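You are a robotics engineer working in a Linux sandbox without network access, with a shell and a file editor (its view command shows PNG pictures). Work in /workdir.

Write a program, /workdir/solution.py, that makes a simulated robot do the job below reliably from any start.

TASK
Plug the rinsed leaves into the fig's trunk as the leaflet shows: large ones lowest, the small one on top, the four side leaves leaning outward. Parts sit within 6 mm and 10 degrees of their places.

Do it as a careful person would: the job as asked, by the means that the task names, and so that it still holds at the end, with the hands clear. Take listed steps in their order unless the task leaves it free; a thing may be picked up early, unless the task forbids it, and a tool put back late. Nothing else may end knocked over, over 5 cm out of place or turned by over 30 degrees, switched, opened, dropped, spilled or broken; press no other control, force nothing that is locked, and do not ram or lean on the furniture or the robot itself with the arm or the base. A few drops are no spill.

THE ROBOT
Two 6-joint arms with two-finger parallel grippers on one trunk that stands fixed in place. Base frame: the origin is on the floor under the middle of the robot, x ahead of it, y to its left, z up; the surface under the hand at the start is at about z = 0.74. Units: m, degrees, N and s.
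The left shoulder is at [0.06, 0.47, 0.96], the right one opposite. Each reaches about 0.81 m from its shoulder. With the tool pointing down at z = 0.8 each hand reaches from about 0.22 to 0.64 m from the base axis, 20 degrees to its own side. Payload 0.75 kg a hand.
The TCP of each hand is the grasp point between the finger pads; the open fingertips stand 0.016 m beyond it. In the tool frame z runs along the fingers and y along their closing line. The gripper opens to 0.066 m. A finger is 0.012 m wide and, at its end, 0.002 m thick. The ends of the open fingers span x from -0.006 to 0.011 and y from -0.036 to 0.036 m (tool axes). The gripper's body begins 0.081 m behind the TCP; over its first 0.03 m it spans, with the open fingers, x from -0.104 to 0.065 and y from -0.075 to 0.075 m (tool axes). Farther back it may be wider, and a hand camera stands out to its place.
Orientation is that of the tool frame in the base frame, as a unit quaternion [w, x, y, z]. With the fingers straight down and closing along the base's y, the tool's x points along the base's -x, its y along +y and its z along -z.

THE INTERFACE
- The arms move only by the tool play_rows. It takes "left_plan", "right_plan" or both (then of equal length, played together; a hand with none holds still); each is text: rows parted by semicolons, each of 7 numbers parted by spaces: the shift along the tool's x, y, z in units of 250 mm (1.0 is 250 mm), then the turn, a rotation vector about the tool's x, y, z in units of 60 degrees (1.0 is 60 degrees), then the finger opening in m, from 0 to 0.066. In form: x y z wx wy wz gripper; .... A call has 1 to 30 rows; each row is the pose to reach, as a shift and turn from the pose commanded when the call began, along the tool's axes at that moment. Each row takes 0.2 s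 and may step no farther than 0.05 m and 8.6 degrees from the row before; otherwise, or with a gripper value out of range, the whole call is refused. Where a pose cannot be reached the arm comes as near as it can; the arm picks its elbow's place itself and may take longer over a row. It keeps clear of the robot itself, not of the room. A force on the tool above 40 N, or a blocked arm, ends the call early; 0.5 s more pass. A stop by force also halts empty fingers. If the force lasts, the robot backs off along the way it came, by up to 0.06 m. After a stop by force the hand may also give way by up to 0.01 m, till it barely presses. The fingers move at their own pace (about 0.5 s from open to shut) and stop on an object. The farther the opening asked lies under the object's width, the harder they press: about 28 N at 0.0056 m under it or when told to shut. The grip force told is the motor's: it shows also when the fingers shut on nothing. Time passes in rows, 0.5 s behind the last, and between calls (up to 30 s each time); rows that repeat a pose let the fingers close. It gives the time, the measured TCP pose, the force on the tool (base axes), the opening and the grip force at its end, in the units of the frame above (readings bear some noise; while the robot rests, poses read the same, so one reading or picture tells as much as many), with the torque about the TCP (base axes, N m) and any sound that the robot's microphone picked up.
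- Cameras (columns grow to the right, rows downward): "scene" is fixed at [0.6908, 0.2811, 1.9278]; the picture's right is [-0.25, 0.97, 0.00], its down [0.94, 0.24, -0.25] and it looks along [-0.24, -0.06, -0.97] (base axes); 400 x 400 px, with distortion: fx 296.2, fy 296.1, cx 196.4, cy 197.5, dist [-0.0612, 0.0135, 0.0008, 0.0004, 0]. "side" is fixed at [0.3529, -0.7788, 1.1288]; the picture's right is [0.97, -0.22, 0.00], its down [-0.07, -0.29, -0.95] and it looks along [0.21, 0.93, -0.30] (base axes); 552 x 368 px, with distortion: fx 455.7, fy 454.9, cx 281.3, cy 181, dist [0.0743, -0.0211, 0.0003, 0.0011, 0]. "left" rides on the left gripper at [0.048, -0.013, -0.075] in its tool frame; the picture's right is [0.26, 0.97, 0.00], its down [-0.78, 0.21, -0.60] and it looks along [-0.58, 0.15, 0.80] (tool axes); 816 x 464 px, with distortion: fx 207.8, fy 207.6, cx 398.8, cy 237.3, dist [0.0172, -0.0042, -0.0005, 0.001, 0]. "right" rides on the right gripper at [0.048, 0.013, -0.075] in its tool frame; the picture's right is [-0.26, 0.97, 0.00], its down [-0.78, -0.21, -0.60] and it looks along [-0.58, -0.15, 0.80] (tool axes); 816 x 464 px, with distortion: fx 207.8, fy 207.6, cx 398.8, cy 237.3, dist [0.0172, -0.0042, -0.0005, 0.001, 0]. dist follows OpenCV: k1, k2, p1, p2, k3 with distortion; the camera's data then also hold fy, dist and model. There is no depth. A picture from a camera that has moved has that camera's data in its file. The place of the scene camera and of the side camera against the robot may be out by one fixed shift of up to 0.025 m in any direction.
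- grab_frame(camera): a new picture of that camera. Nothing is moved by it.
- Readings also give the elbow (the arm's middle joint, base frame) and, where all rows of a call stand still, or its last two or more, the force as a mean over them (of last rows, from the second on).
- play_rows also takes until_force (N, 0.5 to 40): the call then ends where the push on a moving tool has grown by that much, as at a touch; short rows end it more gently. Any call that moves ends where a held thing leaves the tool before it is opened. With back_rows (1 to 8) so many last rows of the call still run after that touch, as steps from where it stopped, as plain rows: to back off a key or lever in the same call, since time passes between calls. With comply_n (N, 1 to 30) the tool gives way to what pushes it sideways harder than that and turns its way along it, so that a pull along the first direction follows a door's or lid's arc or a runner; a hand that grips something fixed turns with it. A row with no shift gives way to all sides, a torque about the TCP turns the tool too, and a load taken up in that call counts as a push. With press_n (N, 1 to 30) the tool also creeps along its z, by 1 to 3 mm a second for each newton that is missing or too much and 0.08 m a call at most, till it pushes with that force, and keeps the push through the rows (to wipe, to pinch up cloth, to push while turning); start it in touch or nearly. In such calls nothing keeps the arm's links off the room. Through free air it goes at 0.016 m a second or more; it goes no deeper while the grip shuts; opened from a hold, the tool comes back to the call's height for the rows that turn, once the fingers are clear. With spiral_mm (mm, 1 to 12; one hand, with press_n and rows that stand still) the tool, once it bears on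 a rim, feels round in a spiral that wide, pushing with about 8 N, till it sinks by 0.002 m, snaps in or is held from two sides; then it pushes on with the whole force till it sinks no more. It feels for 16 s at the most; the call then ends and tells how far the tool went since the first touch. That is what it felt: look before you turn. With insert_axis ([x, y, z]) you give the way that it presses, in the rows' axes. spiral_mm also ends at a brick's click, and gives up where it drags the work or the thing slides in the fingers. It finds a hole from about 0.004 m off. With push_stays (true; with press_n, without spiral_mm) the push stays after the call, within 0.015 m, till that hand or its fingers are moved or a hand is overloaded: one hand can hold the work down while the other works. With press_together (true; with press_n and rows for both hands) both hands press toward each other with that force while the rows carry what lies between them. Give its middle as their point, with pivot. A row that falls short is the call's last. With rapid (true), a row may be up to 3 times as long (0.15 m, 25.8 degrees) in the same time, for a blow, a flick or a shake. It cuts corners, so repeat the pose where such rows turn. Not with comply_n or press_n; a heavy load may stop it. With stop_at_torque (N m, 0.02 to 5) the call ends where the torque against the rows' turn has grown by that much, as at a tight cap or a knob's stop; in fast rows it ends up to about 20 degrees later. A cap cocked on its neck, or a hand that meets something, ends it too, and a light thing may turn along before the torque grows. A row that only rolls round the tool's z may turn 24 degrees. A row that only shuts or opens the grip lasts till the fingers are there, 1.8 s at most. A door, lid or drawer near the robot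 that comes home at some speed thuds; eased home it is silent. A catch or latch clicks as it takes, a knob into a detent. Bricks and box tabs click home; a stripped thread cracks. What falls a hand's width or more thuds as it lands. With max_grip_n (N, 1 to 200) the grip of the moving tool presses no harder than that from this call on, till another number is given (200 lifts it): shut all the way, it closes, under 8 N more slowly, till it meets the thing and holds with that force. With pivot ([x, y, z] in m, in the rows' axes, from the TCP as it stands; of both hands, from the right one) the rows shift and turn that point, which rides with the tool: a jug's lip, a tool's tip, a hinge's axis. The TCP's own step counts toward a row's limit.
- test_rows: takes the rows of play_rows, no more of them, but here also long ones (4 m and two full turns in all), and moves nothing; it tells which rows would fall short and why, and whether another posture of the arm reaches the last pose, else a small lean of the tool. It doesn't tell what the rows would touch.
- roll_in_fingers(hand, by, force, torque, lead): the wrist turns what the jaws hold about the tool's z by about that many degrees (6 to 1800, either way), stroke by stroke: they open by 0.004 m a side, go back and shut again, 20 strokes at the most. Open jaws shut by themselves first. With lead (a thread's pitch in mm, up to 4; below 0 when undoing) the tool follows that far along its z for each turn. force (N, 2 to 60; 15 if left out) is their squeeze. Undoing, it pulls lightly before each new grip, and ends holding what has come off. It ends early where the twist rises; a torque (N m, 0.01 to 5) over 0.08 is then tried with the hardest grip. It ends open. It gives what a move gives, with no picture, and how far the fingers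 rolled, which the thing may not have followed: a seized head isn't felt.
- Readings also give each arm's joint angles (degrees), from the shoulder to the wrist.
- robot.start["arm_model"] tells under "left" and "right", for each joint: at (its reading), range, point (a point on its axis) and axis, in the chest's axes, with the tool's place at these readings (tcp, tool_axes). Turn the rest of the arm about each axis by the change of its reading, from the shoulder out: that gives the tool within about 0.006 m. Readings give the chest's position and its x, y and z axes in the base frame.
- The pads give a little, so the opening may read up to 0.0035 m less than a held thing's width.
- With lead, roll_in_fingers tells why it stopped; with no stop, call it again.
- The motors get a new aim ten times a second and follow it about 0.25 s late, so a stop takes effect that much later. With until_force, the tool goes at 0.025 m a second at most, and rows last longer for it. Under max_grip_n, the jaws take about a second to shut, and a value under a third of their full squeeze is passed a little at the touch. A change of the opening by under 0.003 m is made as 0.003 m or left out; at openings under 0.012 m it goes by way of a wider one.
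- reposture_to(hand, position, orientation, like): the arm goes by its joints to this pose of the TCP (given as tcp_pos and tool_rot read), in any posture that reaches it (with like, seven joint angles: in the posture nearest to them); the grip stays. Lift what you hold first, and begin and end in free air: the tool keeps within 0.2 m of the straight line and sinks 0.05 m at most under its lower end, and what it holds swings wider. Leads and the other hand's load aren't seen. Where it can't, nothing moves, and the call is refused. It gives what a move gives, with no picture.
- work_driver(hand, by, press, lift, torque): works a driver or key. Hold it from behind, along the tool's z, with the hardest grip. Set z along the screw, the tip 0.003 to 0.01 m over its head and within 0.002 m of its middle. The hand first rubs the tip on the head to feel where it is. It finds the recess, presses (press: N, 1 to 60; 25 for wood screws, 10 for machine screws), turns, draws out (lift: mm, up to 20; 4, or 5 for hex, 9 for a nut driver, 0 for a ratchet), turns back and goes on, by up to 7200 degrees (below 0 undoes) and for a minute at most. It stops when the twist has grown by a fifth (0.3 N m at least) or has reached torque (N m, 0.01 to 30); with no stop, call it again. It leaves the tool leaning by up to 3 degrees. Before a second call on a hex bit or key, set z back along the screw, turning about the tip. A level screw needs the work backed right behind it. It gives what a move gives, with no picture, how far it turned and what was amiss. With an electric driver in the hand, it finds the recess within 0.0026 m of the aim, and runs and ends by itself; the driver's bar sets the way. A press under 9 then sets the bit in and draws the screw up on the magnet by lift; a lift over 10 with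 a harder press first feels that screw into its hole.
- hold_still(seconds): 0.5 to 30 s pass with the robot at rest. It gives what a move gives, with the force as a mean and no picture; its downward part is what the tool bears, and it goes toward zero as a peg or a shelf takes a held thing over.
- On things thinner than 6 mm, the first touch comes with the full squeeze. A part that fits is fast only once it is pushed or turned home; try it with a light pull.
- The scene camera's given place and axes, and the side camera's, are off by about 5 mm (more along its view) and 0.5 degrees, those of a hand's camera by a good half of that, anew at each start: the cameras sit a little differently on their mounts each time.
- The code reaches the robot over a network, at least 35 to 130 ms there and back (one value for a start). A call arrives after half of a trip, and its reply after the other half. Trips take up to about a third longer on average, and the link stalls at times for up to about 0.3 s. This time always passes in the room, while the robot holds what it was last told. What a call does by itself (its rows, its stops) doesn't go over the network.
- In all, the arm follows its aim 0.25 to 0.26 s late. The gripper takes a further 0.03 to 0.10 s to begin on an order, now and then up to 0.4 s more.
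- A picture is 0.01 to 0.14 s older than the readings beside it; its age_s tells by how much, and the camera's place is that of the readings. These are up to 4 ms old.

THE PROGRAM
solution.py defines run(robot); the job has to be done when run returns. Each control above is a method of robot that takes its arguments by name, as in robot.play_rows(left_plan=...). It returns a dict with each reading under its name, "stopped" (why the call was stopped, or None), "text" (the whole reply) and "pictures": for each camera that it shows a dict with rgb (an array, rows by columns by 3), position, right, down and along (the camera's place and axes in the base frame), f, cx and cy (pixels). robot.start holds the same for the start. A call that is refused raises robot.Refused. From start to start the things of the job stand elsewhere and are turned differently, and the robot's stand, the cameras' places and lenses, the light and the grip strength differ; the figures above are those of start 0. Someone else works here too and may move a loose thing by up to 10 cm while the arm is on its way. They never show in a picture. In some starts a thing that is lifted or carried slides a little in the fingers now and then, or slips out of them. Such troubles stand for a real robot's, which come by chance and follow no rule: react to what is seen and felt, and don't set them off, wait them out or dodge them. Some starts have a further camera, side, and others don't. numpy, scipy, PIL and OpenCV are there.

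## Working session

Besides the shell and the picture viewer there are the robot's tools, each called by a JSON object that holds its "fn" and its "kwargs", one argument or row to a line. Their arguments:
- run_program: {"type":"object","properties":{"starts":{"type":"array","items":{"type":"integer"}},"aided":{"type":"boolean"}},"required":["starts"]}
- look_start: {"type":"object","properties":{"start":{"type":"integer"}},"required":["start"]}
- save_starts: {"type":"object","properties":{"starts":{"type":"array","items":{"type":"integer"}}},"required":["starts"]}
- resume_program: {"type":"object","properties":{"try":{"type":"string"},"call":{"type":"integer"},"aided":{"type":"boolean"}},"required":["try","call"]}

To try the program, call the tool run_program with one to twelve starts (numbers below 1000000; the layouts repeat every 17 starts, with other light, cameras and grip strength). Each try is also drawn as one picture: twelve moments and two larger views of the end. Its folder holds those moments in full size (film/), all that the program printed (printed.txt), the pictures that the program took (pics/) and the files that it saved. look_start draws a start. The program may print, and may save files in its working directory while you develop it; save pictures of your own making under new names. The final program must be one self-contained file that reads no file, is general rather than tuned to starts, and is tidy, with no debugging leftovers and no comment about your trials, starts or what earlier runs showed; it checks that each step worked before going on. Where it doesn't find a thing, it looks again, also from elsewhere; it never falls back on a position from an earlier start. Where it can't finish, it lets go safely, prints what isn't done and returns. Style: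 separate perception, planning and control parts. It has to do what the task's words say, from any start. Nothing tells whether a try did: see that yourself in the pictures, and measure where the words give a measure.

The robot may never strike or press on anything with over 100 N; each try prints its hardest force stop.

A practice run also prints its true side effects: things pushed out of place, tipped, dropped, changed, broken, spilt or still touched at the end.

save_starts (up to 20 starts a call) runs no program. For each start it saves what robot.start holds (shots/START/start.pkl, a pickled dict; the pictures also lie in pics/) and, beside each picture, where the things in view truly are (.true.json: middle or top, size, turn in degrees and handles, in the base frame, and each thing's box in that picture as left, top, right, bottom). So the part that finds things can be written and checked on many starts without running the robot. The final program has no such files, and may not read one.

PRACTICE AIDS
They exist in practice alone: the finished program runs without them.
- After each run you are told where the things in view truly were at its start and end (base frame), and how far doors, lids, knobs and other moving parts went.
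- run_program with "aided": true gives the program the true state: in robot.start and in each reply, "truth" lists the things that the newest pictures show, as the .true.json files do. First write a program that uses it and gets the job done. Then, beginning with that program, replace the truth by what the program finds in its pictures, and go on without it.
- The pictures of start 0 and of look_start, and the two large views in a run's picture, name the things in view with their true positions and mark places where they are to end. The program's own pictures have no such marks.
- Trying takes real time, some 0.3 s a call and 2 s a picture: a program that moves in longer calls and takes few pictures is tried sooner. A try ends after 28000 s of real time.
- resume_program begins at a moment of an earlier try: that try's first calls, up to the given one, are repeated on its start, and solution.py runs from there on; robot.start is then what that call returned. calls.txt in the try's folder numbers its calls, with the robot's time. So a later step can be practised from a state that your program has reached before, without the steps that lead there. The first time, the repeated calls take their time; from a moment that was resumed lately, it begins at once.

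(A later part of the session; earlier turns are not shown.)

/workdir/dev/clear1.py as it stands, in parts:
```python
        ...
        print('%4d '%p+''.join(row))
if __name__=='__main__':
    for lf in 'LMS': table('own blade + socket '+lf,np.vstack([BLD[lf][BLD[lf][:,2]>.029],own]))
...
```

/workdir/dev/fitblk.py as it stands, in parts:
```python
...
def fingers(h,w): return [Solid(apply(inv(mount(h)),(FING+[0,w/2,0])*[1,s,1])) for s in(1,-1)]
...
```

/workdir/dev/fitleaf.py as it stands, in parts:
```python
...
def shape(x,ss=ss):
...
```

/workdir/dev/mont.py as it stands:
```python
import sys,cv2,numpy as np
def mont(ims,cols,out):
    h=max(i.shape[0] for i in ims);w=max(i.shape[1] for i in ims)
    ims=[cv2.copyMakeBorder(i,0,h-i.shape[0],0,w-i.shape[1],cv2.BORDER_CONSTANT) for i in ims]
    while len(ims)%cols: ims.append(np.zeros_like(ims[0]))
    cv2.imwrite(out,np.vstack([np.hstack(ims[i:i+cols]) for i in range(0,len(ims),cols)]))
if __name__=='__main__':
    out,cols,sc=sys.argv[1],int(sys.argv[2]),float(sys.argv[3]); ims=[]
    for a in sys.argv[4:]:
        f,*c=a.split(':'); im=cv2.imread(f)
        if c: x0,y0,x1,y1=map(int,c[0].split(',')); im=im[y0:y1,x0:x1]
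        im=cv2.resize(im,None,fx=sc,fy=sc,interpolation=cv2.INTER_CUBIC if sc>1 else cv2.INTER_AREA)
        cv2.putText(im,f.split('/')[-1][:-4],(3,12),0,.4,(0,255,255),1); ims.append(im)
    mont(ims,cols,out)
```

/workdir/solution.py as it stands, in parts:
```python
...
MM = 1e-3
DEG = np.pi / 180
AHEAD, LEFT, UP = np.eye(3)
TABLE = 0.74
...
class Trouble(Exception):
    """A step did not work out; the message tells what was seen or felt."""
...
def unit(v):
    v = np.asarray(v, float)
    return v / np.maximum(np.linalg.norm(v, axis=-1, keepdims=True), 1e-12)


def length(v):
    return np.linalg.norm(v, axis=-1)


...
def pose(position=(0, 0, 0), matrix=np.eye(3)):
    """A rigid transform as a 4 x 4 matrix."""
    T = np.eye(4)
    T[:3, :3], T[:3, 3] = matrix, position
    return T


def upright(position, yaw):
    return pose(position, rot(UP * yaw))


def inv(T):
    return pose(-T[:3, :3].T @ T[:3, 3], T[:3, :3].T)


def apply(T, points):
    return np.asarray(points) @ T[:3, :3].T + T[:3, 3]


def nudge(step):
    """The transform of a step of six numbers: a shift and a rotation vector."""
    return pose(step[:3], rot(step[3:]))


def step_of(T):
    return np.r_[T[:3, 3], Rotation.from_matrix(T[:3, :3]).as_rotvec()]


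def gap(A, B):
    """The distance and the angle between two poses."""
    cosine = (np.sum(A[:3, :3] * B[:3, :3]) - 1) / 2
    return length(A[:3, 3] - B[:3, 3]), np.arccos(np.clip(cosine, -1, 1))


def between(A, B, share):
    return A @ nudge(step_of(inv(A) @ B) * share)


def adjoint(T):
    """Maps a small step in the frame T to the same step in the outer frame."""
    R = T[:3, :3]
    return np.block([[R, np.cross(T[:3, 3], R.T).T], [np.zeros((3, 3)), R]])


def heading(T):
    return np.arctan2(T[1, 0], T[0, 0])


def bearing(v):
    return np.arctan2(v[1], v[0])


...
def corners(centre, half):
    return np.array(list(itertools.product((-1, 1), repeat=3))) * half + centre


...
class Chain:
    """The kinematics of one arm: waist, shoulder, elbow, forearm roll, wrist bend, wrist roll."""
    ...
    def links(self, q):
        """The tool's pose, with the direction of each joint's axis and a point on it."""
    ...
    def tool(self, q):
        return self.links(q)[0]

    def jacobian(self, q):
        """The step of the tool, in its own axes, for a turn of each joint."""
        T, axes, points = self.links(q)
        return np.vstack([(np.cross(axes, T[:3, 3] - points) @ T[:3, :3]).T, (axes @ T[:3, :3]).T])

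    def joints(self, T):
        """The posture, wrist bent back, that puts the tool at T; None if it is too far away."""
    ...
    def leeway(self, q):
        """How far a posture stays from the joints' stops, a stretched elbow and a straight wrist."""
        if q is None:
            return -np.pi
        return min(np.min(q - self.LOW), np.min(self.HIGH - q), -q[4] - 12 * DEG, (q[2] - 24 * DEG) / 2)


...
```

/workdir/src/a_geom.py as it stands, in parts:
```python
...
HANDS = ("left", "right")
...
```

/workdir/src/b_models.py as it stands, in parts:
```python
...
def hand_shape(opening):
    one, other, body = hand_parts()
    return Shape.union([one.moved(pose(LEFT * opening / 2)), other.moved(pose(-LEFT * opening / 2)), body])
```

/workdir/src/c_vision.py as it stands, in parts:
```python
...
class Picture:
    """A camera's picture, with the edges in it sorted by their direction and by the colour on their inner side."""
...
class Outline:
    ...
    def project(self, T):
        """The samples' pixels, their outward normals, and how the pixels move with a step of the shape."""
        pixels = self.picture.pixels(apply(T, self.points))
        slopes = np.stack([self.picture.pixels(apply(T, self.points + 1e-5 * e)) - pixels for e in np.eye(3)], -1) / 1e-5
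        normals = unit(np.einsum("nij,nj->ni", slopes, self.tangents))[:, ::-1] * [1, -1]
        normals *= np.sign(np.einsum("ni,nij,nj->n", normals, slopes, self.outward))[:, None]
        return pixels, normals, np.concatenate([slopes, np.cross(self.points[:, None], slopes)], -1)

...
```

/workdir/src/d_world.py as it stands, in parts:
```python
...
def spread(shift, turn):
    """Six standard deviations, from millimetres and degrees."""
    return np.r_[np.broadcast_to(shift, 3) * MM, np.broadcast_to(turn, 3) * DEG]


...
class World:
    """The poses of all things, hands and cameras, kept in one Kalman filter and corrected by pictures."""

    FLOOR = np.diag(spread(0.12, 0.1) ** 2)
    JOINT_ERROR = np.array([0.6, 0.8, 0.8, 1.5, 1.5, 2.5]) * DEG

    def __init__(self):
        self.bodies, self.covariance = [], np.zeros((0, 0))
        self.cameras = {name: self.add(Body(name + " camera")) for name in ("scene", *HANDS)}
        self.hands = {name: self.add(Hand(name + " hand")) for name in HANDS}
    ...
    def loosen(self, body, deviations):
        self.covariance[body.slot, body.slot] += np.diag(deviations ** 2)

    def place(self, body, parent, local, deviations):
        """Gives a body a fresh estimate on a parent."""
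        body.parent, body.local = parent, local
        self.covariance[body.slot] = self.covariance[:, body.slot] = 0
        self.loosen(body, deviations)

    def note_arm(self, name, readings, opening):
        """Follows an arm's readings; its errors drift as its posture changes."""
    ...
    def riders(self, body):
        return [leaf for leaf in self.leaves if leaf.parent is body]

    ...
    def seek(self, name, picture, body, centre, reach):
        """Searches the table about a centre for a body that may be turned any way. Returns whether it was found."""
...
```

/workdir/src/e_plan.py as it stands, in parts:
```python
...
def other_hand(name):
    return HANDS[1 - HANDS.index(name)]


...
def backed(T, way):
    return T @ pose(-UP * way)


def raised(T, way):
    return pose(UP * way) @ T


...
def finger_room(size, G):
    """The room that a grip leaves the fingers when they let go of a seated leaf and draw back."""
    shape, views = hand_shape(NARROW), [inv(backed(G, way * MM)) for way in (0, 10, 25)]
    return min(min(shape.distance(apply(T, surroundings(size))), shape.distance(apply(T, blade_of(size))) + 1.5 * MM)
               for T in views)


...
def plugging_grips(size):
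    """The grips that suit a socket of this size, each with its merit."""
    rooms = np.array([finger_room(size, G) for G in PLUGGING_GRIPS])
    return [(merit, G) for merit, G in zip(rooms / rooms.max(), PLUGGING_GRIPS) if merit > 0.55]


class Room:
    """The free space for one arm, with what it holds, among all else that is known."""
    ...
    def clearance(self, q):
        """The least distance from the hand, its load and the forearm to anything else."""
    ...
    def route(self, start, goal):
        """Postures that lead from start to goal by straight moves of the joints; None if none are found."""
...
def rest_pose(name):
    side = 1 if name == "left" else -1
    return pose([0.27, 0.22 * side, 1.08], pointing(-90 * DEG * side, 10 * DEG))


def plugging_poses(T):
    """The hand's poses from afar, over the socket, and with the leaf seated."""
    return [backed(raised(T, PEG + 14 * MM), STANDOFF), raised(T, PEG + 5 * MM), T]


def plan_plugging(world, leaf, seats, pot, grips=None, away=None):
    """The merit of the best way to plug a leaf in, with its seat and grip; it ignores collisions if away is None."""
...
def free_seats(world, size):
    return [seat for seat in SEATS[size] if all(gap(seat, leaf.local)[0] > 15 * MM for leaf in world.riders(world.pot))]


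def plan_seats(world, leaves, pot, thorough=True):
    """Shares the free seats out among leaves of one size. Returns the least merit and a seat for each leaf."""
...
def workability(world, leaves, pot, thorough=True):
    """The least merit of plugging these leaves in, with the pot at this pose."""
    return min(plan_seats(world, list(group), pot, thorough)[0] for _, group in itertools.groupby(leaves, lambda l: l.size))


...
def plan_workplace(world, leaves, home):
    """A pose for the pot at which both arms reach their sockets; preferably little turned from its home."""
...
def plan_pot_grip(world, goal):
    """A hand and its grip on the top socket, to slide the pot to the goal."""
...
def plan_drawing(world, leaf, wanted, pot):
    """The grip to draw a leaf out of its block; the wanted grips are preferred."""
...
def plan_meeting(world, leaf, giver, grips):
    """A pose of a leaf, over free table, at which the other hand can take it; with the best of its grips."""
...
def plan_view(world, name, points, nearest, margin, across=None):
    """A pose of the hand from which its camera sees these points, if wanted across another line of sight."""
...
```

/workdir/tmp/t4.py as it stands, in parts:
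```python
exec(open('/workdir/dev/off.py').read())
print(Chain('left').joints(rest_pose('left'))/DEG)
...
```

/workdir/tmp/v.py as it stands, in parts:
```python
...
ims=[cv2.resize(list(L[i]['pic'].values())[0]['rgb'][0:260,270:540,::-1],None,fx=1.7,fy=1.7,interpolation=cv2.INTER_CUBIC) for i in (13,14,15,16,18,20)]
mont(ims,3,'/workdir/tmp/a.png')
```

```bash
cd /workdir; cat > src/f_arm.py <<'E'

# ==================================================================== control: the arms

def tool_pose(reply, name):
    w, x, y, z = reply[name + "_tool_rot"]
    return pose(reply[name + "_tcp_pos"], Rotation.from_quat([x, y, z, w]).as_matrix())


class Arm:
    """Drives one arm along joint paths, aiming past each joint's goal by as much as weight and friction hold it back."""

    FRICTION = np.array([0.15, 0.85, 0.45, 0.2, 0.2, 0.2]) * DEG
    SAG = np.array([0, 2.0, 1.4, 0, 0, 0]) * DEG  # per metre of lever
    JITTER = np.array([0.12, 0.15, 0.2, 0.2, 0.2, 0.2]) * DEG

    def __init__(self, robot, name, world):
        self.robot, self.name, self.world = robot, name, world
        self.hand, self.chain = world.hands[name], Chain(name)
        self.read(robot.start)
        self.aim, self.asked = self.q, self.opening
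        self.leads = np.array([-self.FRICTION, self.FRICTION])

    def read(self, reply):
        """Takes the joints from a reply, sharpened by the finer reading of the tool's pose."""
        q = np.delete(reply[self.name + "_joint angles"], 2) * DEG
        weight = 1 / spread(0.1, 0.06)
        J, rest = self.chain.jacobian(q) * weight[:, None], step_of(inv(self.chain.tool(q)) @ tool_pose(reply, self.name))
        self.q = q + np.linalg.solve(J.T @ J + np.eye(6) / (0.04 * DEG) ** 2, J.T @ (rest * weight))
        self.opening = reply[self.name + "_width"]
        self.world.note_arm(self.name, self.q, self.opening)

    def play(self, aims, opening=None):
        """Plays one row for each aim of the joints."""
        self.asked = self.asked if opening is None else opening
        for first in range(0, len(aims), 30):
            batch, start = aims[first:first + 30], inv(self.chain.tool(self.aim))
            steps = [step_of(start @ self.chain.tool(q)) / spread(250, 60) for q in batch]
            rows = ";".join(" ".join(f"{value:.6f}" for value in (*step, self.asked)) for step in steps)
            reply = self.robot.play_rows(**{self.name + "_plan": rows})
            self.read(reply)
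            self.aim = batch[-1]
            if reply["stopped"] or "short" in reply["text"]:
                self.aim = self.q
                raise Trouble(f"the {self.name} arm was stopped: {reply['stopped'] or 'it fell short'}")

    def reposture(self, T):
        q = self.chain.joints(T)
        x, y, z, w = Rotation.from_matrix(T[:3, :3]).as_quat().tolist()
        self.read(self.robot.reposture_to(hand=self.name, position=T[:3, 3].tolist(), orientation=[w, x, y, z],
                                          like=np.insert(q / DEG, 2, 0).tolist()))
        self.aim = q

    def sag(self, q):
        T, axes, points = self.chain.links(q)
        return self.SAG * np.cross(axes, backed(T, 0.1)[:3, 3] - points)[:, 2]

    def follow(self, path, pace, opening=None, free=True):
        """Moves through postures by at most pace a row. A move through free air refines the friction estimates."""
        start, last, way, aims = self.q, self.q, np.zeros(6), [self.aim]
        for q in path:
            way = np.where(np.abs(q - last) > 0.03 * DEG, np.sign(q - last), way)
            lead = self.leads.mean(0) + way * (self.leads[1] - self.leads[0]) / 2
            first, goal = last + lead + self.sag(last), q + lead + self.sag(q)
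            aims += self.rows(aims[-1], first, 30 * MM) + self.rows(first, goal, pace)
            last = q
        self.play(aims[1:] + aims[-1:] * 2, opening)
        if free:
            lag = np.clip(last - self.q, -DEG, DEG) * (way != 0)
            self.leads += lag * np.where([way < 0, way > 0], 0.6, 0.3)

    def rows(self, start, goal, pace):
        """Aims from start to goal, so many that no row is longer than pace or turns by much."""
        samples = [self.chain.tool(q) for q in np.linspace(start, goal, 6)]
        shift, turn = 5 * np.max([gap(A, B) for A, B in zip(samples, samples[1:])], 0)
        count = int(np.ceil(max(shift / pace, turn / min(7.5 * DEG, pace / MM * 0.3 * DEG + DEG)) - 1e-3))
        return list(np.linspace(start, goal, count + 1)[1:])

    def glide(self, T, pace=10 * MM, opening=None, free=True):
        """Moves the hand along a straight line."""
        start = self.hand.pose
        poses = [between(start, T, share) for share in np.linspace(0, 1, int(gap(start, T)[0] / (25 * MM)) + 2)[1:]]
        path = [self.hand.joints(T) for T in poses]
        if any(self.chain.leeway(q) < -4 * DEG for q in path) or np.abs(np.diff([self.q, *path], axis=0)).max() > 60 * DEG:
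            raise Trouble(f"the {self.name} arm cannot reach that far")
        self.follow(path, pace, opening, free)

    def settle(self, T, point, tolerance, tries=8):
        """Trims a point of the hand, and its axes, with as few joints as will do. Returns whether it had to."""
        for attempt in range(tries):
            now = self.hand.pose
            turn = np.kron(np.eye(2), now[:3, :3]) @ adjoint(pose(-point)) / tolerance[:, None]
            error = turn @ step_of(inv(now) @ T)
            if length(error) < 1:
                return attempt > 0
            J, options = turn @ self.chain.jacobian(self.q), []
            for moving in np.array(list(itertools.product((0, 1), repeat=6))[1:]):
                change = np.linalg.solve((J * moving).T @ (J * moving) + np.eye(6) / (2 * DEG) ** 2, (J * moving).T @ error)
                options.append((length(error - J @ change) ** 2 + np.sum((J * moving * self.JITTER) ** 2), tuple(change)))
            self.follow([self.q + min(options)[1]], 10 * MM)
        return True

    def grip(self, opening):
        self.play([self.aim] * 4, opening)

E
cat > src/g_work.py <<'E'

# ==================================================================== control: the job

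class Worker:
    """Does the job step by step, and checks each step with the cameras and the fingers."""

    def __init__(self, robot):
        self.robot, self.world = robot, World()
        self.arms = {name: Arm(robot, name, self.world) for name in HANDS}
        self.home = None
        for name, camera in self.world.cameras.items():
            T = Picture(robot.start["pictures"][name]).pose
            if name in HANDS:
                self.world.place(camera, self.world.hands[name], inv(tool_pose(robot.start, name)) @ T, spread(3, 0.4))
            else:
                self.world.place(camera, None, T, spread(15, 0.6))

    # ---------------------------------------------------------------- looking

    def picture(self, name):
        reply = self.robot.grab_frame(camera=name)
        for arm in self.arms.values():
            arm.read(reply)
        return Picture(reply["pictures"][name])

    def look(self, name, *bodies):
        """Corrects the estimates of the bodies by a new picture. Returns those that it showed."""
        picture, world, seen = self.picture(name), self.world, []
        for body in bodies:
            found = world.fit(name, picture, body)
            if found is False and body in world.leaves:
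                world.loosen(body, spread(4, 10))
                found = world.fit(name, picture, body)
            seen += [body] if found else []
        return seen

    def watch(self, names, *bodies):
        """Looks at the bodies with these cameras; each must show in one of them."""
        hands, seen = self.world.hands, []
        for name in names:
            seen += self.look(name, *bodies, *(hands[other] for other in names if other != name))
        for body in bodies:
            if body not in seen:
                raise Trouble(f"the {body.name} is not where it was expected")

    def set_up(self):
        """Brings the hands out of the way, and finds out from its own fingers how each camera sits."""
        for name, arm in self.arms.items():
            arm.reposture(rest_pose(name))
            for opening in (NARROW, WIDE):
                arm.grip(opening)
                self.watch([name], arm.hand)

    def survey(self):
        """Checks that the pot and the blocks are where they were, and seeks them where they are not."""
        world, picture = self.world, self.picture("scene")
        for body in [world.pot] + [block for block in world.blocks if world.riders(block)]:
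            if body not in world.lost and world.fit("scene", picture, body) is not False:
                continue
            if not world.seek("scene", picture, body, [0.5, 0], 0.22):
                raise Trouble(f"the {body.name} is nowhere to be seen")
        if self.home is None:
            self.home = world.pot.pose
            middle = np.mean([block.pose[1, 3] for block in world.blocks])
            for leaf in world.leaves:
                leaf.hand = "left" if leaf.parent.pose[1, 3] > middle else "right"

    # ---------------------------------------------------------------- moving

    def travel(self, name, T, opening=None):
        """Moves a hand through free air; the other hand makes way if it has to."""
        arm, other = self.arms[name], other_hand(name)
        goal = arm.hand.joints(T)
        if goal is None:
            raise Trouble(f"the {name} arm cannot reach that far")
        for last_try in (False, True):
            room = Room(self.world, name, opening)
            path = room.route(arm.q, goal) if room.clearance(goal) > (MM if last_try else 12 * MM) else None
            if path:
                return arm.follow(path, 30 * MM, opening)
            if not last_try and not self.world.riders(self.world.hands[other]):
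                self.rest(other)
        raise Trouble(f"there is no free way for the {name} arm")

    def rest(self, name):
        arm = self.arms[name]
        if gap(arm.hand.pose, rest_pose(name))[0] > 30 * MM:
            path = Room(self.world, name).route(arm.q, arm.hand.joints(rest_pose(name)))
            if not path:
                raise Trouble(f"there is no free way back for the {name} arm")
            arm.follow(path, 30 * MM)

    def take(self, name, body, G, opening, cameras, landmark):
        """Brings the fingers round a body at the grip G, guided by pictures of a landmark, and shuts them."""
        arm = self.arms[name]
        self.travel(name, backed(body.pose @ G, STANDOFF), opening)
        for way in (35 * MM, 16 * MM, 0):
            self.watch(cameras, landmark)
            arm.glide(backed(body.pose @ G, way))
            arm.settle(backed(body.pose @ G, way), PAD, spread(2, 2.5))
        for _ in range(3):
            self.watch(cameras, landmark)
            if not arm.settle(body.pose @ G, PAD, spread(1.3, 1.8)):
                break
        arm.grip(0)
        if not 3.5 * MM < arm.opening < 14 * MM:
            arm.grip(opening)
            raise Trouble(f"the {name} hand missed the {body.name}")
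        self.world.place(body, arm.hand, inv(arm.hand.pose) @ body.pose, spread(1.5, 3))

    def let_go(self, name, opening, way):
        arm = self.arms[name]
        T = arm.hand.pose
        arm.grip(opening)
        arm.glide(backed(T, way / 2), 6 * MM)
        arm.glide(backed(T, way))

    # ---------------------------------------------------------------- the steps of the job

    def shift_pot(self, leaves):
        """Lifts the pot a little by its top socket, and sets it down where the arms reach the leaves' sockets."""
        world, pot = self.world, self.world.pot
        merit, goal = plan_workplace(world, leaves, self.home)
        if merit <= 0:
            raise Trouble("there is no place for the pot at which its sockets can be reached")
        _, (name, G) = plan_pot_grip(world, goal)
        arm = self.arms[name]
        self.take(name, pot, G, AJAR + 10 * MM, [name], pot)
        start, goal = arm.hand.pose, goal @ inv(pot.local)
        try:
            for rise in np.arange(10, 40, 3) * MM:
                arm.glide(raised(start, rise), free=False)
                if arm.hand.pose[2, 3] > start[2, 3] + 2 * MM:
                    break
            arm.glide(raised(goal, rise), 8 * MM, free=False)
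            arm.glide(raised(arm.hand.pose, start[2, 3] - arm.hand.pose[2, 3] - 2 * MM), 4 * MM, free=False)
        finally:
            world.place(pot, None, upright([*pot.pose[:2, 3], TABLE], heading(pot.pose)), spread([6, 6, 0.5], [0.3, 0.3, 4]))
            self.let_go(name, AJAR + 10 * MM, STANDOFF)
        self.watch([name], pot)

    def draw(self, leaf, seats):
        """Draws a leaf out of its block, if it can with a grip that serves for plugging it in."""
        world, arm, block = self.world, self.arms[leaf.hand], leaf.parent
        wanted = [option for option in plugging_grips(leaf.size)
                  if plan_plugging(world, leaf, seats, world.pot.pose, [option])[0] > 0.7]
        merit, option = plan_drawing(world, leaf, wanted, world.pot.pose)
        if merit <= 0:
            raise Trouble(f"the {leaf.name} is out of reach")
        self.take(leaf.hand, leaf, option[1], NARROW + 4 * MM, [leaf.hand], block)
        arm.glide(raised(arm.hand.pose, PEG + 15 * MM), 5 * MM)
        self.watch([leaf.hand], leaf)
        self.look(leaf.hand, block)

    def hand_over(self, leaf, giver, grips):
        """Passes a leaf to the other hand, which takes it with one of these grips."""
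        taker = other_hand(giver)
        merit, option = plan_meeting(self.world, leaf, giver, grips)
        if merit <= 0:
            raise Trouble(f"there is no room to pass the {leaf.name} from hand to hand")
        self.travel(giver, option[0] @ inv(leaf.local))
        self.take(taker, leaf, option[1], NARROW + 2 * MM, HANDS, leaf)
        self.let_go(giver, NARROW + 4 * MM, STANDOFF)
        self.watch(HANDS, leaf)

    def plug(self, leaf, seat):
        """Carries a leaf over its socket, lines the peg up by both hands' cameras and pushes it in."""
        world, pot, name, helper = self.world, self.world.pot, leaf.hand, other_hand(leaf.hand)
        arm = self.arms[name]

        def over(rise):
            return raised(pot.pose @ seat @ inv(leaf.local), rise)

        def trim(rise, tolerance):
            return arm.settle(over(rise), apply(leaf.local, -UP * PEG), tolerance)

        self.travel(name, plugging_poses(over(0))[0])
        for way, rise in ((25 * MM, 12 * MM), (0, 8 * MM)):
            self.watch([name], pot, leaf)
            arm.glide(backed(over(PEG + rise), way))
        mouth = apply(pot.pose @ seat, corners([0, 0, 4 * MM], [3 * MM, 3 * MM, 10 * MM]))
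        view = plan_view(world, helper, mouth, 0.12, 22 * MM, unit(mouth.mean(0) - world.cameras[name].pose[:3, 3]))
        cameras = [name]
        if view is not None:
            self.travel(helper, view, WIDE)
            cameras.append(helper)
        for _ in range(6):
            for _ in range(4):
                self.watch(cameras, pot, leaf)
                if not trim(PEG + 3.5 * MM, spread([0.8, 0.8, 2.5], 2.5)):
                    break
            goal = over(0)
            arm.glide(raised(goal, PEG - 8 * MM), 3 * MM, free=False)
            world.loosen(pot, spread([1, 1, 0.2], 0.7))
            world.loosen(leaf, spread(0.5, 2))
            self.watch(cameras, pot, leaf)
            offset = (inv(pot.pose @ seat) @ leaf.pose)[:3, 3]
            if offset[2] < PEG - 3.5 * MM and length(offset[:2]) < 3 * MM:
                break
            arm.glide(raised(goal, PEG + 5 * MM), 5 * MM)
        else:
            raise Trouble(f"the peg of the {leaf.name} does not find its socket")
        for push in (2 * MM, 6 * MM, 12 * MM):
            arm.glide(raised(goal, -push), 3 * MM, free=False)
            world.loosen(pot, spread([1, 1, 0.2], 0.7))
            world.loosen(leaf, spread(1, 2))
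            self.watch(cameras, pot, leaf)
            if (inv(pot.pose @ seat) @ leaf.pose)[2, 3] < 1.5 * MM:
                break
        arm.glide(arm.hand.pose)
        world.place(leaf, pot, seat, spread([0.5, 0.5, 3], 3))
        world.place(pot, None, upright([*pot.pose[:2, 3], TABLE], heading(pot.pose)), spread([2, 2, 0.5], [0.3, 0.3, 2]))
        self.let_go(name, NARROW, STANDOFF)
        self.watch(cameras, pot, leaf)

    def plant(self, leaf):
        """Does what is still needed to get a leaf into its socket."""
        world, pot = self.world, self.world.pot
        waiting = world.leaves[world.leaves.index(leaf):]
        if workability(world, waiting, pot.pose) < 0.45:
            self.shift_pot(waiting)
        group = [other for other in waiting if other.size == leaf.size]
        seats = free_seats(world, leaf.size) if len(group) == 1 else plan_seats(world, group, pot.pose)[1][:1]
        self.draw(leaf, seats)
        held = [(1, inv(leaf.local))]
        if finger_room(leaf.size, held[0][1]) < 1.5 * MM or plan_plugging(world, leaf, seats, pot.pose, held, [])[0] < 0.3:
            _, (_, _, G) = plan_plugging(world, leaf, seats, pot.pose, away=[])
            self.hand_over(leaf, leaf.hand, PEG_GRIPS)
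            self.hand_over(leaf, other_hand(leaf.hand), [G])
        _, (_, seat, _) = plan_plugging(world, leaf, seats, pot.pose, [(1, inv(leaf.local))], [])
        self.plug(leaf, seat)

    def work(self):
        self.set_up()
        self.survey()
        for leaf in self.world.leaves:
            self.plant(leaf)
        for name in HANDS:
            self.rest(name)


def run(robot):
    Worker(robot).work()
E
cat > dev/tail.py <<'E'


# ---- development logging
import pickle,time,traceback,re
np.set_printoptions(precision=2,suppress=True,linewidth=220)
U6=np.repeat([1e3,1/DEG],3); LOG=[]; MOVES=[]; ST={'n':0,'calls':0,'t':0}
class Spy:
    def __init__(s,r): s.r=r; s.start=r.start; s.Refused=r.Refused
    def __getattr__(s,k):
        def f(**a):
            rep=getattr(s.r,k)(**a); ST['calls']+=1; ST['t']=rep['t']; ST['rep']=rep
            if rep['stopped'] or 'short' in rep['text']: print('   !!',ST['calls'],rep['stopped'],'|',rep['text'][:500].replace('\n',' '))
            return rep
        return f
def _wrap(cls,name,pre=None,post=None):
    f=getattr(cls,name)
    def g(s,*a,**k):
        c=pre(s,*a,**k) if pre else None; r=f(s,*a,**k)
        if post: post(s,c,r,*a,**k)
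        return r
    setattr(cls,name,g)
def _pic(s,c,r,name):
    ST['n']+=1; d=dict(ST['rep']['pictures'][name]); d['rgb']=cv2.imencode('.png',d['rgb'])[1]
    LOG.append(dict(n=ST['n'],name=name,pic=d,truth=ST['rep'].get('truth'),call=ST['calls'],q={h:a.q for h,a in s.arms.items()},fits=[],state=_state(s.world)))
def _state(W): return dict(P=W.covariance.copy(),lost=[b.name for b in W.lost],b=[(b.parent.name if b.parent else None,b.local.copy(),getattr(b,'errors',None),getattr(b,'readings',None),getattr(b,'hand',None)) for b in W.bodies],open={h:a.opening for h,a in ST['W'].arms.items()})
_wrap(Worker,'picture',post=_pic)
def _ref(s,c,r,T,cov,st): ST['ref']=(s.count,r[2],r[0],float(r[0]@np.linalg.solve(cov,r[0])),s.project(T@nudge(r[0]))[0],np.sqrt(np.diag(r[1])))
_wrap(Outline,'refine',post=_ref)
def _fit(s,c,r,name,pic,b):
    f=ST.get('ref'); e=LOG[-1]; e['fits'].append((b.name,r,f,inv(s.cameras[name].pose)@b.pose)); e['after']=_state(s)
    print('   #%d %s sees %s: %s'%(ST['n'],name[0],b.name[:11],r)+(' n%d s%.2f m%.0f %s sd%s'%(f[0],f[1],f[3],np.round(f[2]*U6,1),np.round(f[5]*U6,1)) if f else ''))
_wrap(World,'fit',pre=lambda *a:ST.pop('ref',None),post=_fit)
def _nm(x): return x.name if isinstance(x,Body) else x if isinstance(x,str) else ''
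for _n in 'set_up survey shift_pot draw hand_over plug take let_go travel rest plant recover pick_up put_pot_back find_leaf'.split():
    if hasattr(Worker,_n): _wrap(Worker,_n,pre=lambda s,*a,_n=_n,**k:print('%s[c%d t%.0f r%.0f cpu%.0f] %s %s'%(' ' if _n in('take','let_go','travel','rest') else '',ST['calls'],ST['t'],time.time()-ST['t0'],time.process_time(),_n,' '.join(filter(None,map(_nm,a)))),flush=True))
def _fol(s,c,r,path,*a,**k): MOVES.append((s.name,c,path,s.q,s.aim,k.get('free',a[2] if len(a)>2 else True)))
_wrap(Arm,'follow',pre=lambda s,*a,**k:s.q,post=_fol)
def _err(s,T): return np.round(np.r_[(s.hand.pose[:3,3]-T[:3,3])*1e3,gap(s.hand.pose,T)[1]/DEG],1)
_wrap(Arm,'glide',post=lambda s,c,r,T,*a,**k:print('    glide',s.name[0],_err(s,T),'F',np.round(ST['rep'][s.name+'_ft_force'])))
_wrap(Arm,'settle',pre=lambda s,T,*a,**k:(ST['calls'],_err(s,T)),post=lambda s,c,r,T,*a,**k:ST['calls']>c[0] and print('    settle',c[1],'x%d'%(ST['calls']-c[0]),_err(s,T)))
_wrap(Arm,'grip',post=lambda s,c,r,o:print('    grip',s.name[0],o,'->',s.opening))
def _watch(s,c,r,names,*bs):
    W=s.world
    for b in bs:
        if b in W.leaves:
            if W.pot in bs:
                seat=min(SEATS[b.size],key=lambda T:gap(W.pot.pose@T,b.pose)[1]); print('    in seat',np.round(step_of(inv(W.pot.pose@seat)@b.pose)*U6,1),'tip',np.round(apply(inv(W.pot.pose@seat)@b.pose,-UP*PEG)*1e3,1),'pot tilt %.1f'%(np.arccos(min(1,W.pot.pose[2,2]))/DEG))
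            elif b.parent in W.hands.values():
                G=inv(b.local); print('    held az %.0f pitch %.0f roll %.0f pad'%(bearing(G[:3,2])/DEG,-np.arcsin(G[2,2])/DEG,np.arcsin(G[2,1])/DEG),np.round(apply(G,PAD)*1e3,1))
_wrap(Worker,'watch',post=_watch)
def _restore(w,path,n):
    e=[e for e in pickle.load(open(path,'rb'))['log'] if e['n']==n][0]; S=e['after']; W=w.world; by={b.name:b for b in W.bodies}
    W.covariance=S['P']; W.lost={by[k] for k in S['lost']}
    for b,(p,l,er,rd,h) in zip(W.bodies,S['b']):
        b.parent,b.local=by.get(p),l
        if er is not None: b.errors,b.readings=er,rd
        if h: b.hand=h
    for a in w.arms.values(): a.read(w.robot.start)
def run(robot):
    ST['t0']=time.time(); w=ST['W']=Worker(Spy(robot))
    try: (globals().get('trial') or Worker.work)(w)
    except Exception: traceback.print_exc(file=__import__('sys').stdout)
    print('END calls',ST['calls'],'pics',ST['n'],'t',ST['t'],'real',round(time.time()-ST['t0']),'cpu',round(time.process_time()))
    pickle.dump(dict(log=LOG,moves=MOVES),open('log.pkl','wb'))
E
cat > build.sh <<'E'
#!/bin/bash
cd /workdir; if [ "$1" = final ]; then cat src/*.py > solution.py; else cat src/*.py dev/tail.py "$@" > solution.py; fi; python3 -m py_compile solution.py
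E
chmod +x build.sh; cat > dev/tr1.py <<'E'
def trial(w):
    w.set_up(); w.survey(); w.plant(w.world.leaves[0])
E
./build.sh dev/tr1.py; python3 -c "
import pickle
for n in range(17):
    d=pickle.load(open(f'shots/{n}/start.pkl','rb'));print(n,d['left_tcp_pos'],d['right_tcp_pos'],list(d['pictures']))"
```

```text
0 [0.3394, 0.7003, 1.0125] [0.3071, -0.1749, 1.1169] ['scene', 'right', 'left', 'side']
1 [0.3261, 0.1329, 0.9905] [0.3108, -0.1679, 1.1063] ['scene', 'right', 'left', 'side']
2 [0.3293, 0.127, 1.0216] [0.3273, -0.1317, 1.0127] ['scene', 'right', 'left', 'side']
3 [0.3719, 0.1892, 1.0247] [0.3271, -0.132, 1.0554] ['scene', 'right', 'left', 'side']
4 [0.3257, 0.1373, 1.0478] [0.3141, -0.16, 1.066] ['scene', 'right', 'left', 'side']
5 [0.2753, 0.0888, 1.0764] [0.3435, -0.2377, 1.0818] ['scene', 'right', 'left', 'side']
6 [0.2605, 0.1263, 1.0926] [0.3356, -0.1077, 1.021] ['scene', 'right', 'left', 'side']
7 [0.3491, 0.6877, 1.0175] [0.3452, -0.236, 1.0822] ['scene', 'right', 'left', 'side']
8 [0.3801, 0.1718, 0.99] [0.3117, -0.1664, 1.1019] ['scene', 'right', 'left', 'side']
9 [0.344, 0.6938, 0.9876] [0.3237, -0.1403, 1.0598] ['scene', 'right', 'left', 'side']
10 [0.2666, 0.112, 1.0794] [0.3242, -0.1383, 1.0396] ['scene', 'right', 'left', 'side']
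11 [0.3205, 0.1494, 1.0648] [0.2719, -0.0967, 1.0639] ['scene', 'right', 'left', 'side']
12 [0.3523, 0.6822, 0.9791] [0.2581, -0.13, 1.1001] ['scene', 'right', 'left', 'side']
13 [0.344, 0.6927, 0.9875] [0.3023, -0.7381, 0.9825] ['scene', 'right', 'left', 'side']
14 [0.3567, 0.68, 1.0527] [0.2947, -0.1955, 1.115] ['scene', 'right', 'left', 'side']
15 [0.3366, 0.1034, 0.9897] [0.3119, -0.166, 1.0699] ['scene', 'right', 'left', 'side']
16 [0.3318, 0.1192, 1.0376] [0.2923, -0.1988, 1.1195] ['scene', 'right', 'left', 'side']
```

{"fn": "run_program", "kwargs": {
  "starts": [2],
  "aided": true
}}

```text
start 2: the program ran to its end; ended at 7 s after 3 calls; force stops 0; side effects: none; picture: runs/018_start2/film.png
truly, at the start (base frame, m): potted fig trunk middle [0.595, -0.037, 0.829], turned -77.0 degrees; medium fig leaf middle [0.443, 0.304, 0.8], turned 9.0 degrees; small fig leaf middle [0.437, 0.197, 0.801], turned 9.0 degrees; large fig leaf middle [0.498, 0.1, 0.795], turned 9.0 degrees; large fig leaf middle [0.482, -0.195, 0.795], turned 19.0 degrees; medium fig leaf middle [0.496, -0.301, 0.8], turned 19.0 degrees; drying block middle [0.423, 0.195, 0.751], turned -81.0 degrees; drying block middle [0.444, -0.264, 0.751], turned -71.0 degrees
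truly, at the end (base frame, m): potted fig trunk middle [0.595, -0.037, 0.829], turned -77.0 degrees; medium fig leaf middle [0.443, 0.304, 0.8], turned 9.0 degrees; small fig leaf middle [0.437, 0.197, 0.801], turned 9.0 degrees; large fig leaf middle [0.498, 0.1, 0.795], turned 9.0 degrees; large fig leaf middle [0.482, -0.195, 0.795], turned 19.0 degrees; medium fig leaf middle [0.496, -0.301, 0.8], turned 19.0 degrees; drying block middle [0.444, -0.264, 0.751], turned -71.0 degrees; drying block middle [0.423, 0.195, 0.751], turned -81.0 degrees
[c0 t0 r1 cpu2] set_up 
    grip l 0.016 -> 0.0155
Traceback (most recent call last):
  File "solution.py", line 1356, in run
    try: (globals().get('trial') or Worker.work)(w)
         ~~~~~~~~~~~~~~~~~~~~~~~~~~~~~~~~~~~~~~~^^^
  File "solution.py", line 1361, in trial
    w.set_up(); w.survey(); w.plant(w.world.leaves[0])
    ~~~~~~~~^^
  File "solution.py", line 1313, in g
    c=pre(s,*a,**k) if pre else None; r=f(s,*a,**k)
                                        ~^^^^^^^^^^
  File "solution.py", line 1104, in set_up
    self.watch([name], arm.hand)
    ~~~~~~~~~~^^^^^^^^^^^^^^^^^^
  File "solution.py", line 1313, in g
    c=pre(s,*a,**k) if pre else None; r=f(s,*a,**k)
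                                        ~^^^^^^^^^^
  File "solution.py", line 1093, in watch
    seen += self.look(name, *bodies, *(hands[other] for other in names if other != name))
            ~~~~~~~~~^^^^^^^^^^^^^^^^^^^^^^^^^^^^^^^^^^^^^^^^^^^^^^^^^^^^^^^^^^^^^^^^^^^^
  File "solution.py", line 1080, in look
    picture, world, seen = self.picture(name), self.world, []
                           ~~~~~~~~~~~~^^^^^^
  File "solution.py", line 1313, in g
    c=pre(s,*a,**k) if pre else None; r=f(s,*a,**k)
                                        ~^^^^^^^^^^
  File "solution.py", line 1073, in picture
    reply = self.robot.grab_frame(camera=name)
  File "solution.py", line 1306, in f
    rep=getattr(s.r,k)(**a); ST['calls']+=1; ST['t']=rep['t']; ST['rep']=rep
                                                     ~~~^^^^^
KeyError: 't'
END calls 3 pics 0 t 6.9 real 6 cpu 2
```

```bash
cd /workdir; wc -l src/*; grep -n "grab_frame" -B2 -A3 dev/lib1.py | head -20; python3 - <<'E'
s=open('src/g_work.py').read()
s=s.replace('''        reply = self.robot.grab_frame(camera=name)
        for arm in self.arms.values():
            arm.read(reply)
        return Picture(reply["pictures"][name])''','''        return Picture(self.robot.grab_frame(camera=name)["pictures"][name])''')
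open('src/g_work.py','w').write(s)
s=open('dev/tail.py').read()
s=s.replace("ST['t']=rep['t']; ST['rep']=rep","ST['t']=rep.get('t',ST['t']); ST['rep']=rep").replace("if rep['stopped'] or","if rep.get('stopped') or")
s=s.replace("    ST['n']+=1; d=","    if name in HANDS:\n        cam=inv(s.arms[name].chain.tool(s.arms[name].q))@r.pose; dd=step_of(inv(ST.setdefault('m'+name,cam))@cam)*U6\n        if abs(dd).max()>.35: print('    drift',name,dd)\n    ST['n']+=1; d=")
open('dev/tail.py','w').write(s)
E
./build.sh dev/tr1.py
```

```text
  166 src/a_geom.py
  149 src/b_models.py
  180 src/c_vision.py
  184 src/d_world.py
  269 src/e_plan.py
  104 src/f_arm.py
  243 src/g_work.py
 1295 total
67-LOG=[]
68-def shot(a,cam=None):
69:    r=a.r.grab_frame(camera=cam or a.h); LOG.append(dict(read={k:v for k,v in a.last.items() if k!='pictures'},pic=r['pictures'],truth=r.get('truth'))); pickle.dump(LOG,open('log.pkl','wb'))
70-    return r
71-def tr(r,name):
72-    print('    ',[(t['name'][:5],t['centre'],t['yaw'],t['tilt']) for t in r.get('truth',[]) if name in t['name']])
```

{"fn": "run_program", "kwargs": {
  "starts": [2],
  "aided": true
}}

```text
start 2: the program ran to its end; ended at 17 s after 11 calls; force stops 0; side effects: none; picture: runs/019_start2/film.png
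truly, at the start (base frame, m): potted fig trunk middle [0.595, -0.037, 0.829], turned -77.0 degrees; medium fig leaf middle [0.443, 0.304, 0.8], turned 9.0 degrees; small fig leaf middle [0.437, 0.197, 0.801], turned 9.0 degrees; large fig leaf middle [0.498, 0.1, 0.795], turned 9.0 degrees; large fig leaf middle [0.482, -0.195, 0.795], turned 19.0 degrees; medium fig leaf middle [0.496, -0.301, 0.8], turned 19.0 degrees; drying block middle [0.423, 0.195, 0.751], turned -81.0 degrees; drying block middle [0.444, -0.264, 0.751], turned -71.0 degrees
truly, at the end (base frame, m): potted fig trunk middle [0.595, -0.037, 0.829], turned -77.0 degrees; medium fig leaf middle [0.443, 0.304, 0.8], turned 9.0 degrees; small fig leaf middle [0.437, 0.197, 0.801], turned 9.0 degrees; large fig leaf middle [0.498, 0.1, 0.795], turned 9.0 degrees; large fig leaf middle [0.482, -0.195, 0.795], turned 19.0 degrees; medium fig leaf middle [0.496, -0.301, 0.8], turned 19.0 degrees; drying block middle [0.444, -0.264, 0.751], turned -71.0 degrees; drying block middle [0.423, 0.195, 0.751], turned -81.0 degrees
[c0 t0 r1 cpu2] set_up 
    grip l 0.016 -> 0.0155
   #1 l sees left hand: True n161 s0.70 m1 [-0.6 -2.8 -0.8  0.2 -0.2 -0.1] sd[0.3 0.2 0.8 0.3 0.3 0.3]
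    grip l 0.05 -> 0.0497
    drift left [-0.09  0.07  0.37 -0.01  0.01  0.04]
   #2 l sees left hand: True n165 s0.62 m5 [-0.7 -0.1  1.4  0.1  0.2 -0.1] sd[0.2 0.2 0.4 0.3 0.2 0.2]
    grip r 0.016 -> 0.0158
   #3 r sees right hand: True n165 s0.98 m1 [ 0.9 -0.6  0.9 -0.1 -0.2  0. ] sd[0.3 0.1 0.6 0.2 0.2 0.3]
    grip r 0.05 -> 0.05
   #4 r sees right hand: True n164 s0.91 m3 [-0.4 -0.2  1.  -0.   0.1 -0. ] sd[0.1 0.1 0.3 0.2 0.2 0.2]
[c10 t16 r13 cpu2] survey 
   #5 s sees pot: False n120 s0.31 m0 [-4.6  6.   0.4 -0.1 -0.   5.1] sd[ 3.   4.7 13.3  0.6  0.6  1.6]
   #5 s sees pot: False n105 s0.40 m1 [-6.6  8.9 -2.1  0.1  0.1 -6.1] sd[ 2.5  5.1 13.6  0.6  0.6  1.6]
   #5 s sees pot: False n105 s0.30 m0 [ 8.   5.3 -2.3  0.  -0.  -4.8] sd[ 5.2  2.2 13.5  0.6  0.6  2.3]
Traceback (most recent call last):
  File "solution.py", line 1356, in run
    try: (globals().get('trial') or Worker.work)(w)
         ~~~~~~~~~~~~~~~~~~~~~~~~~~~~~~~~~~~~~~~^^^
  File "solution.py", line 1361, in trial
    w.set_up(); w.survey(); w.plant(w.world.leaves[0])
                ~~~~~~~~^^
  File "solution.py", line 1310, in g
    c=pre(s,*a,**k) if pre else None; r=f(s,*a,**k)
                                        ~^^^^^^^^^^
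  File "solution.py", line 1110, in survey
    raise Trouble(f"the {body.name} is nowhere to be seen")
<run_path>.Trouble: the pot is nowhere to be seen
END calls 11 pics 5 t 16.3 real 15 cpu 3
```

```bash
cd /workdir; cat > dev/show.py <<'E'
"""show.py RUN n[,n..] [scale] [half]: overlay of the logged fits"""
exec(open('/workdir/dev/off.py').read())
def load(run): return pickle.load(open(glob.glob('/workdir/runs/%03d_*/log.pkl'%int(run))[0],'rb'))
def pic_of(e): d=dict(e['pic']); d['rgb']=cv2.imdecode(d['rgb'],1); return Picture(d)
def world_at(e,key='state'):
    W=World(); S=e[key]; by={b.name:b for b in W.bodies}; W.covariance=S['P'].copy(); W.lost={by[k] for k in S['lost']}
    for b,(p,l,er,rd,h) in zip(W.bodies,S['b']):
        b.parent,b.local=by.get(p),l
        if er is not None: b.errors,b.readings=er,rd
        if h: b.hand=h
    for h in HANDS: W.hands[h].shape=hand_shape(round(S['open'][h],4))
    return W,by
if __name__=='__main__' and sys.argv[0].endswith('show.py'):
    L={e['n']:e for e in load(sys.argv[1])['log']}; s=float(sys.argv[3]) if len(sys.argv)>3 else 1.5; hw=int(sys.argv[4]) if len(sys.argv)>4 else 150; ims=[]
    for n in map(int,sys.argv[2].split(',')):
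        e=L[n]; p=pic_of(e); sets=[(f[4],(255,0,255) if r else (255,255,0)) for _,r,f,_ in e['fits'] if f]
        if e['name']=='scene': crop=None
        else: crop=(405-hw,max(0,130-hw),405+hw,max(0,130-hw)+int(hw*1.7))
        im=draw(p,sets,None,s,.8) if crop is None else draw(p,sets,None,s,.8)[int(crop[1]*s):int(crop[3]*s),int(crop[0]*s):int(crop[2]*s)]
        cv2.putText(im,f"{n} {e['name']}",(3,14),0,.5,(0,255,255),1); ims.append(im)
    mont(ims,max(1,1400//max(i.shape[1] for i in ims)),'/workdir/tmp/a.png')
E
python3 dev/show.py 19 5,1,2,3 1.5 200
```

```text
(no output)
```

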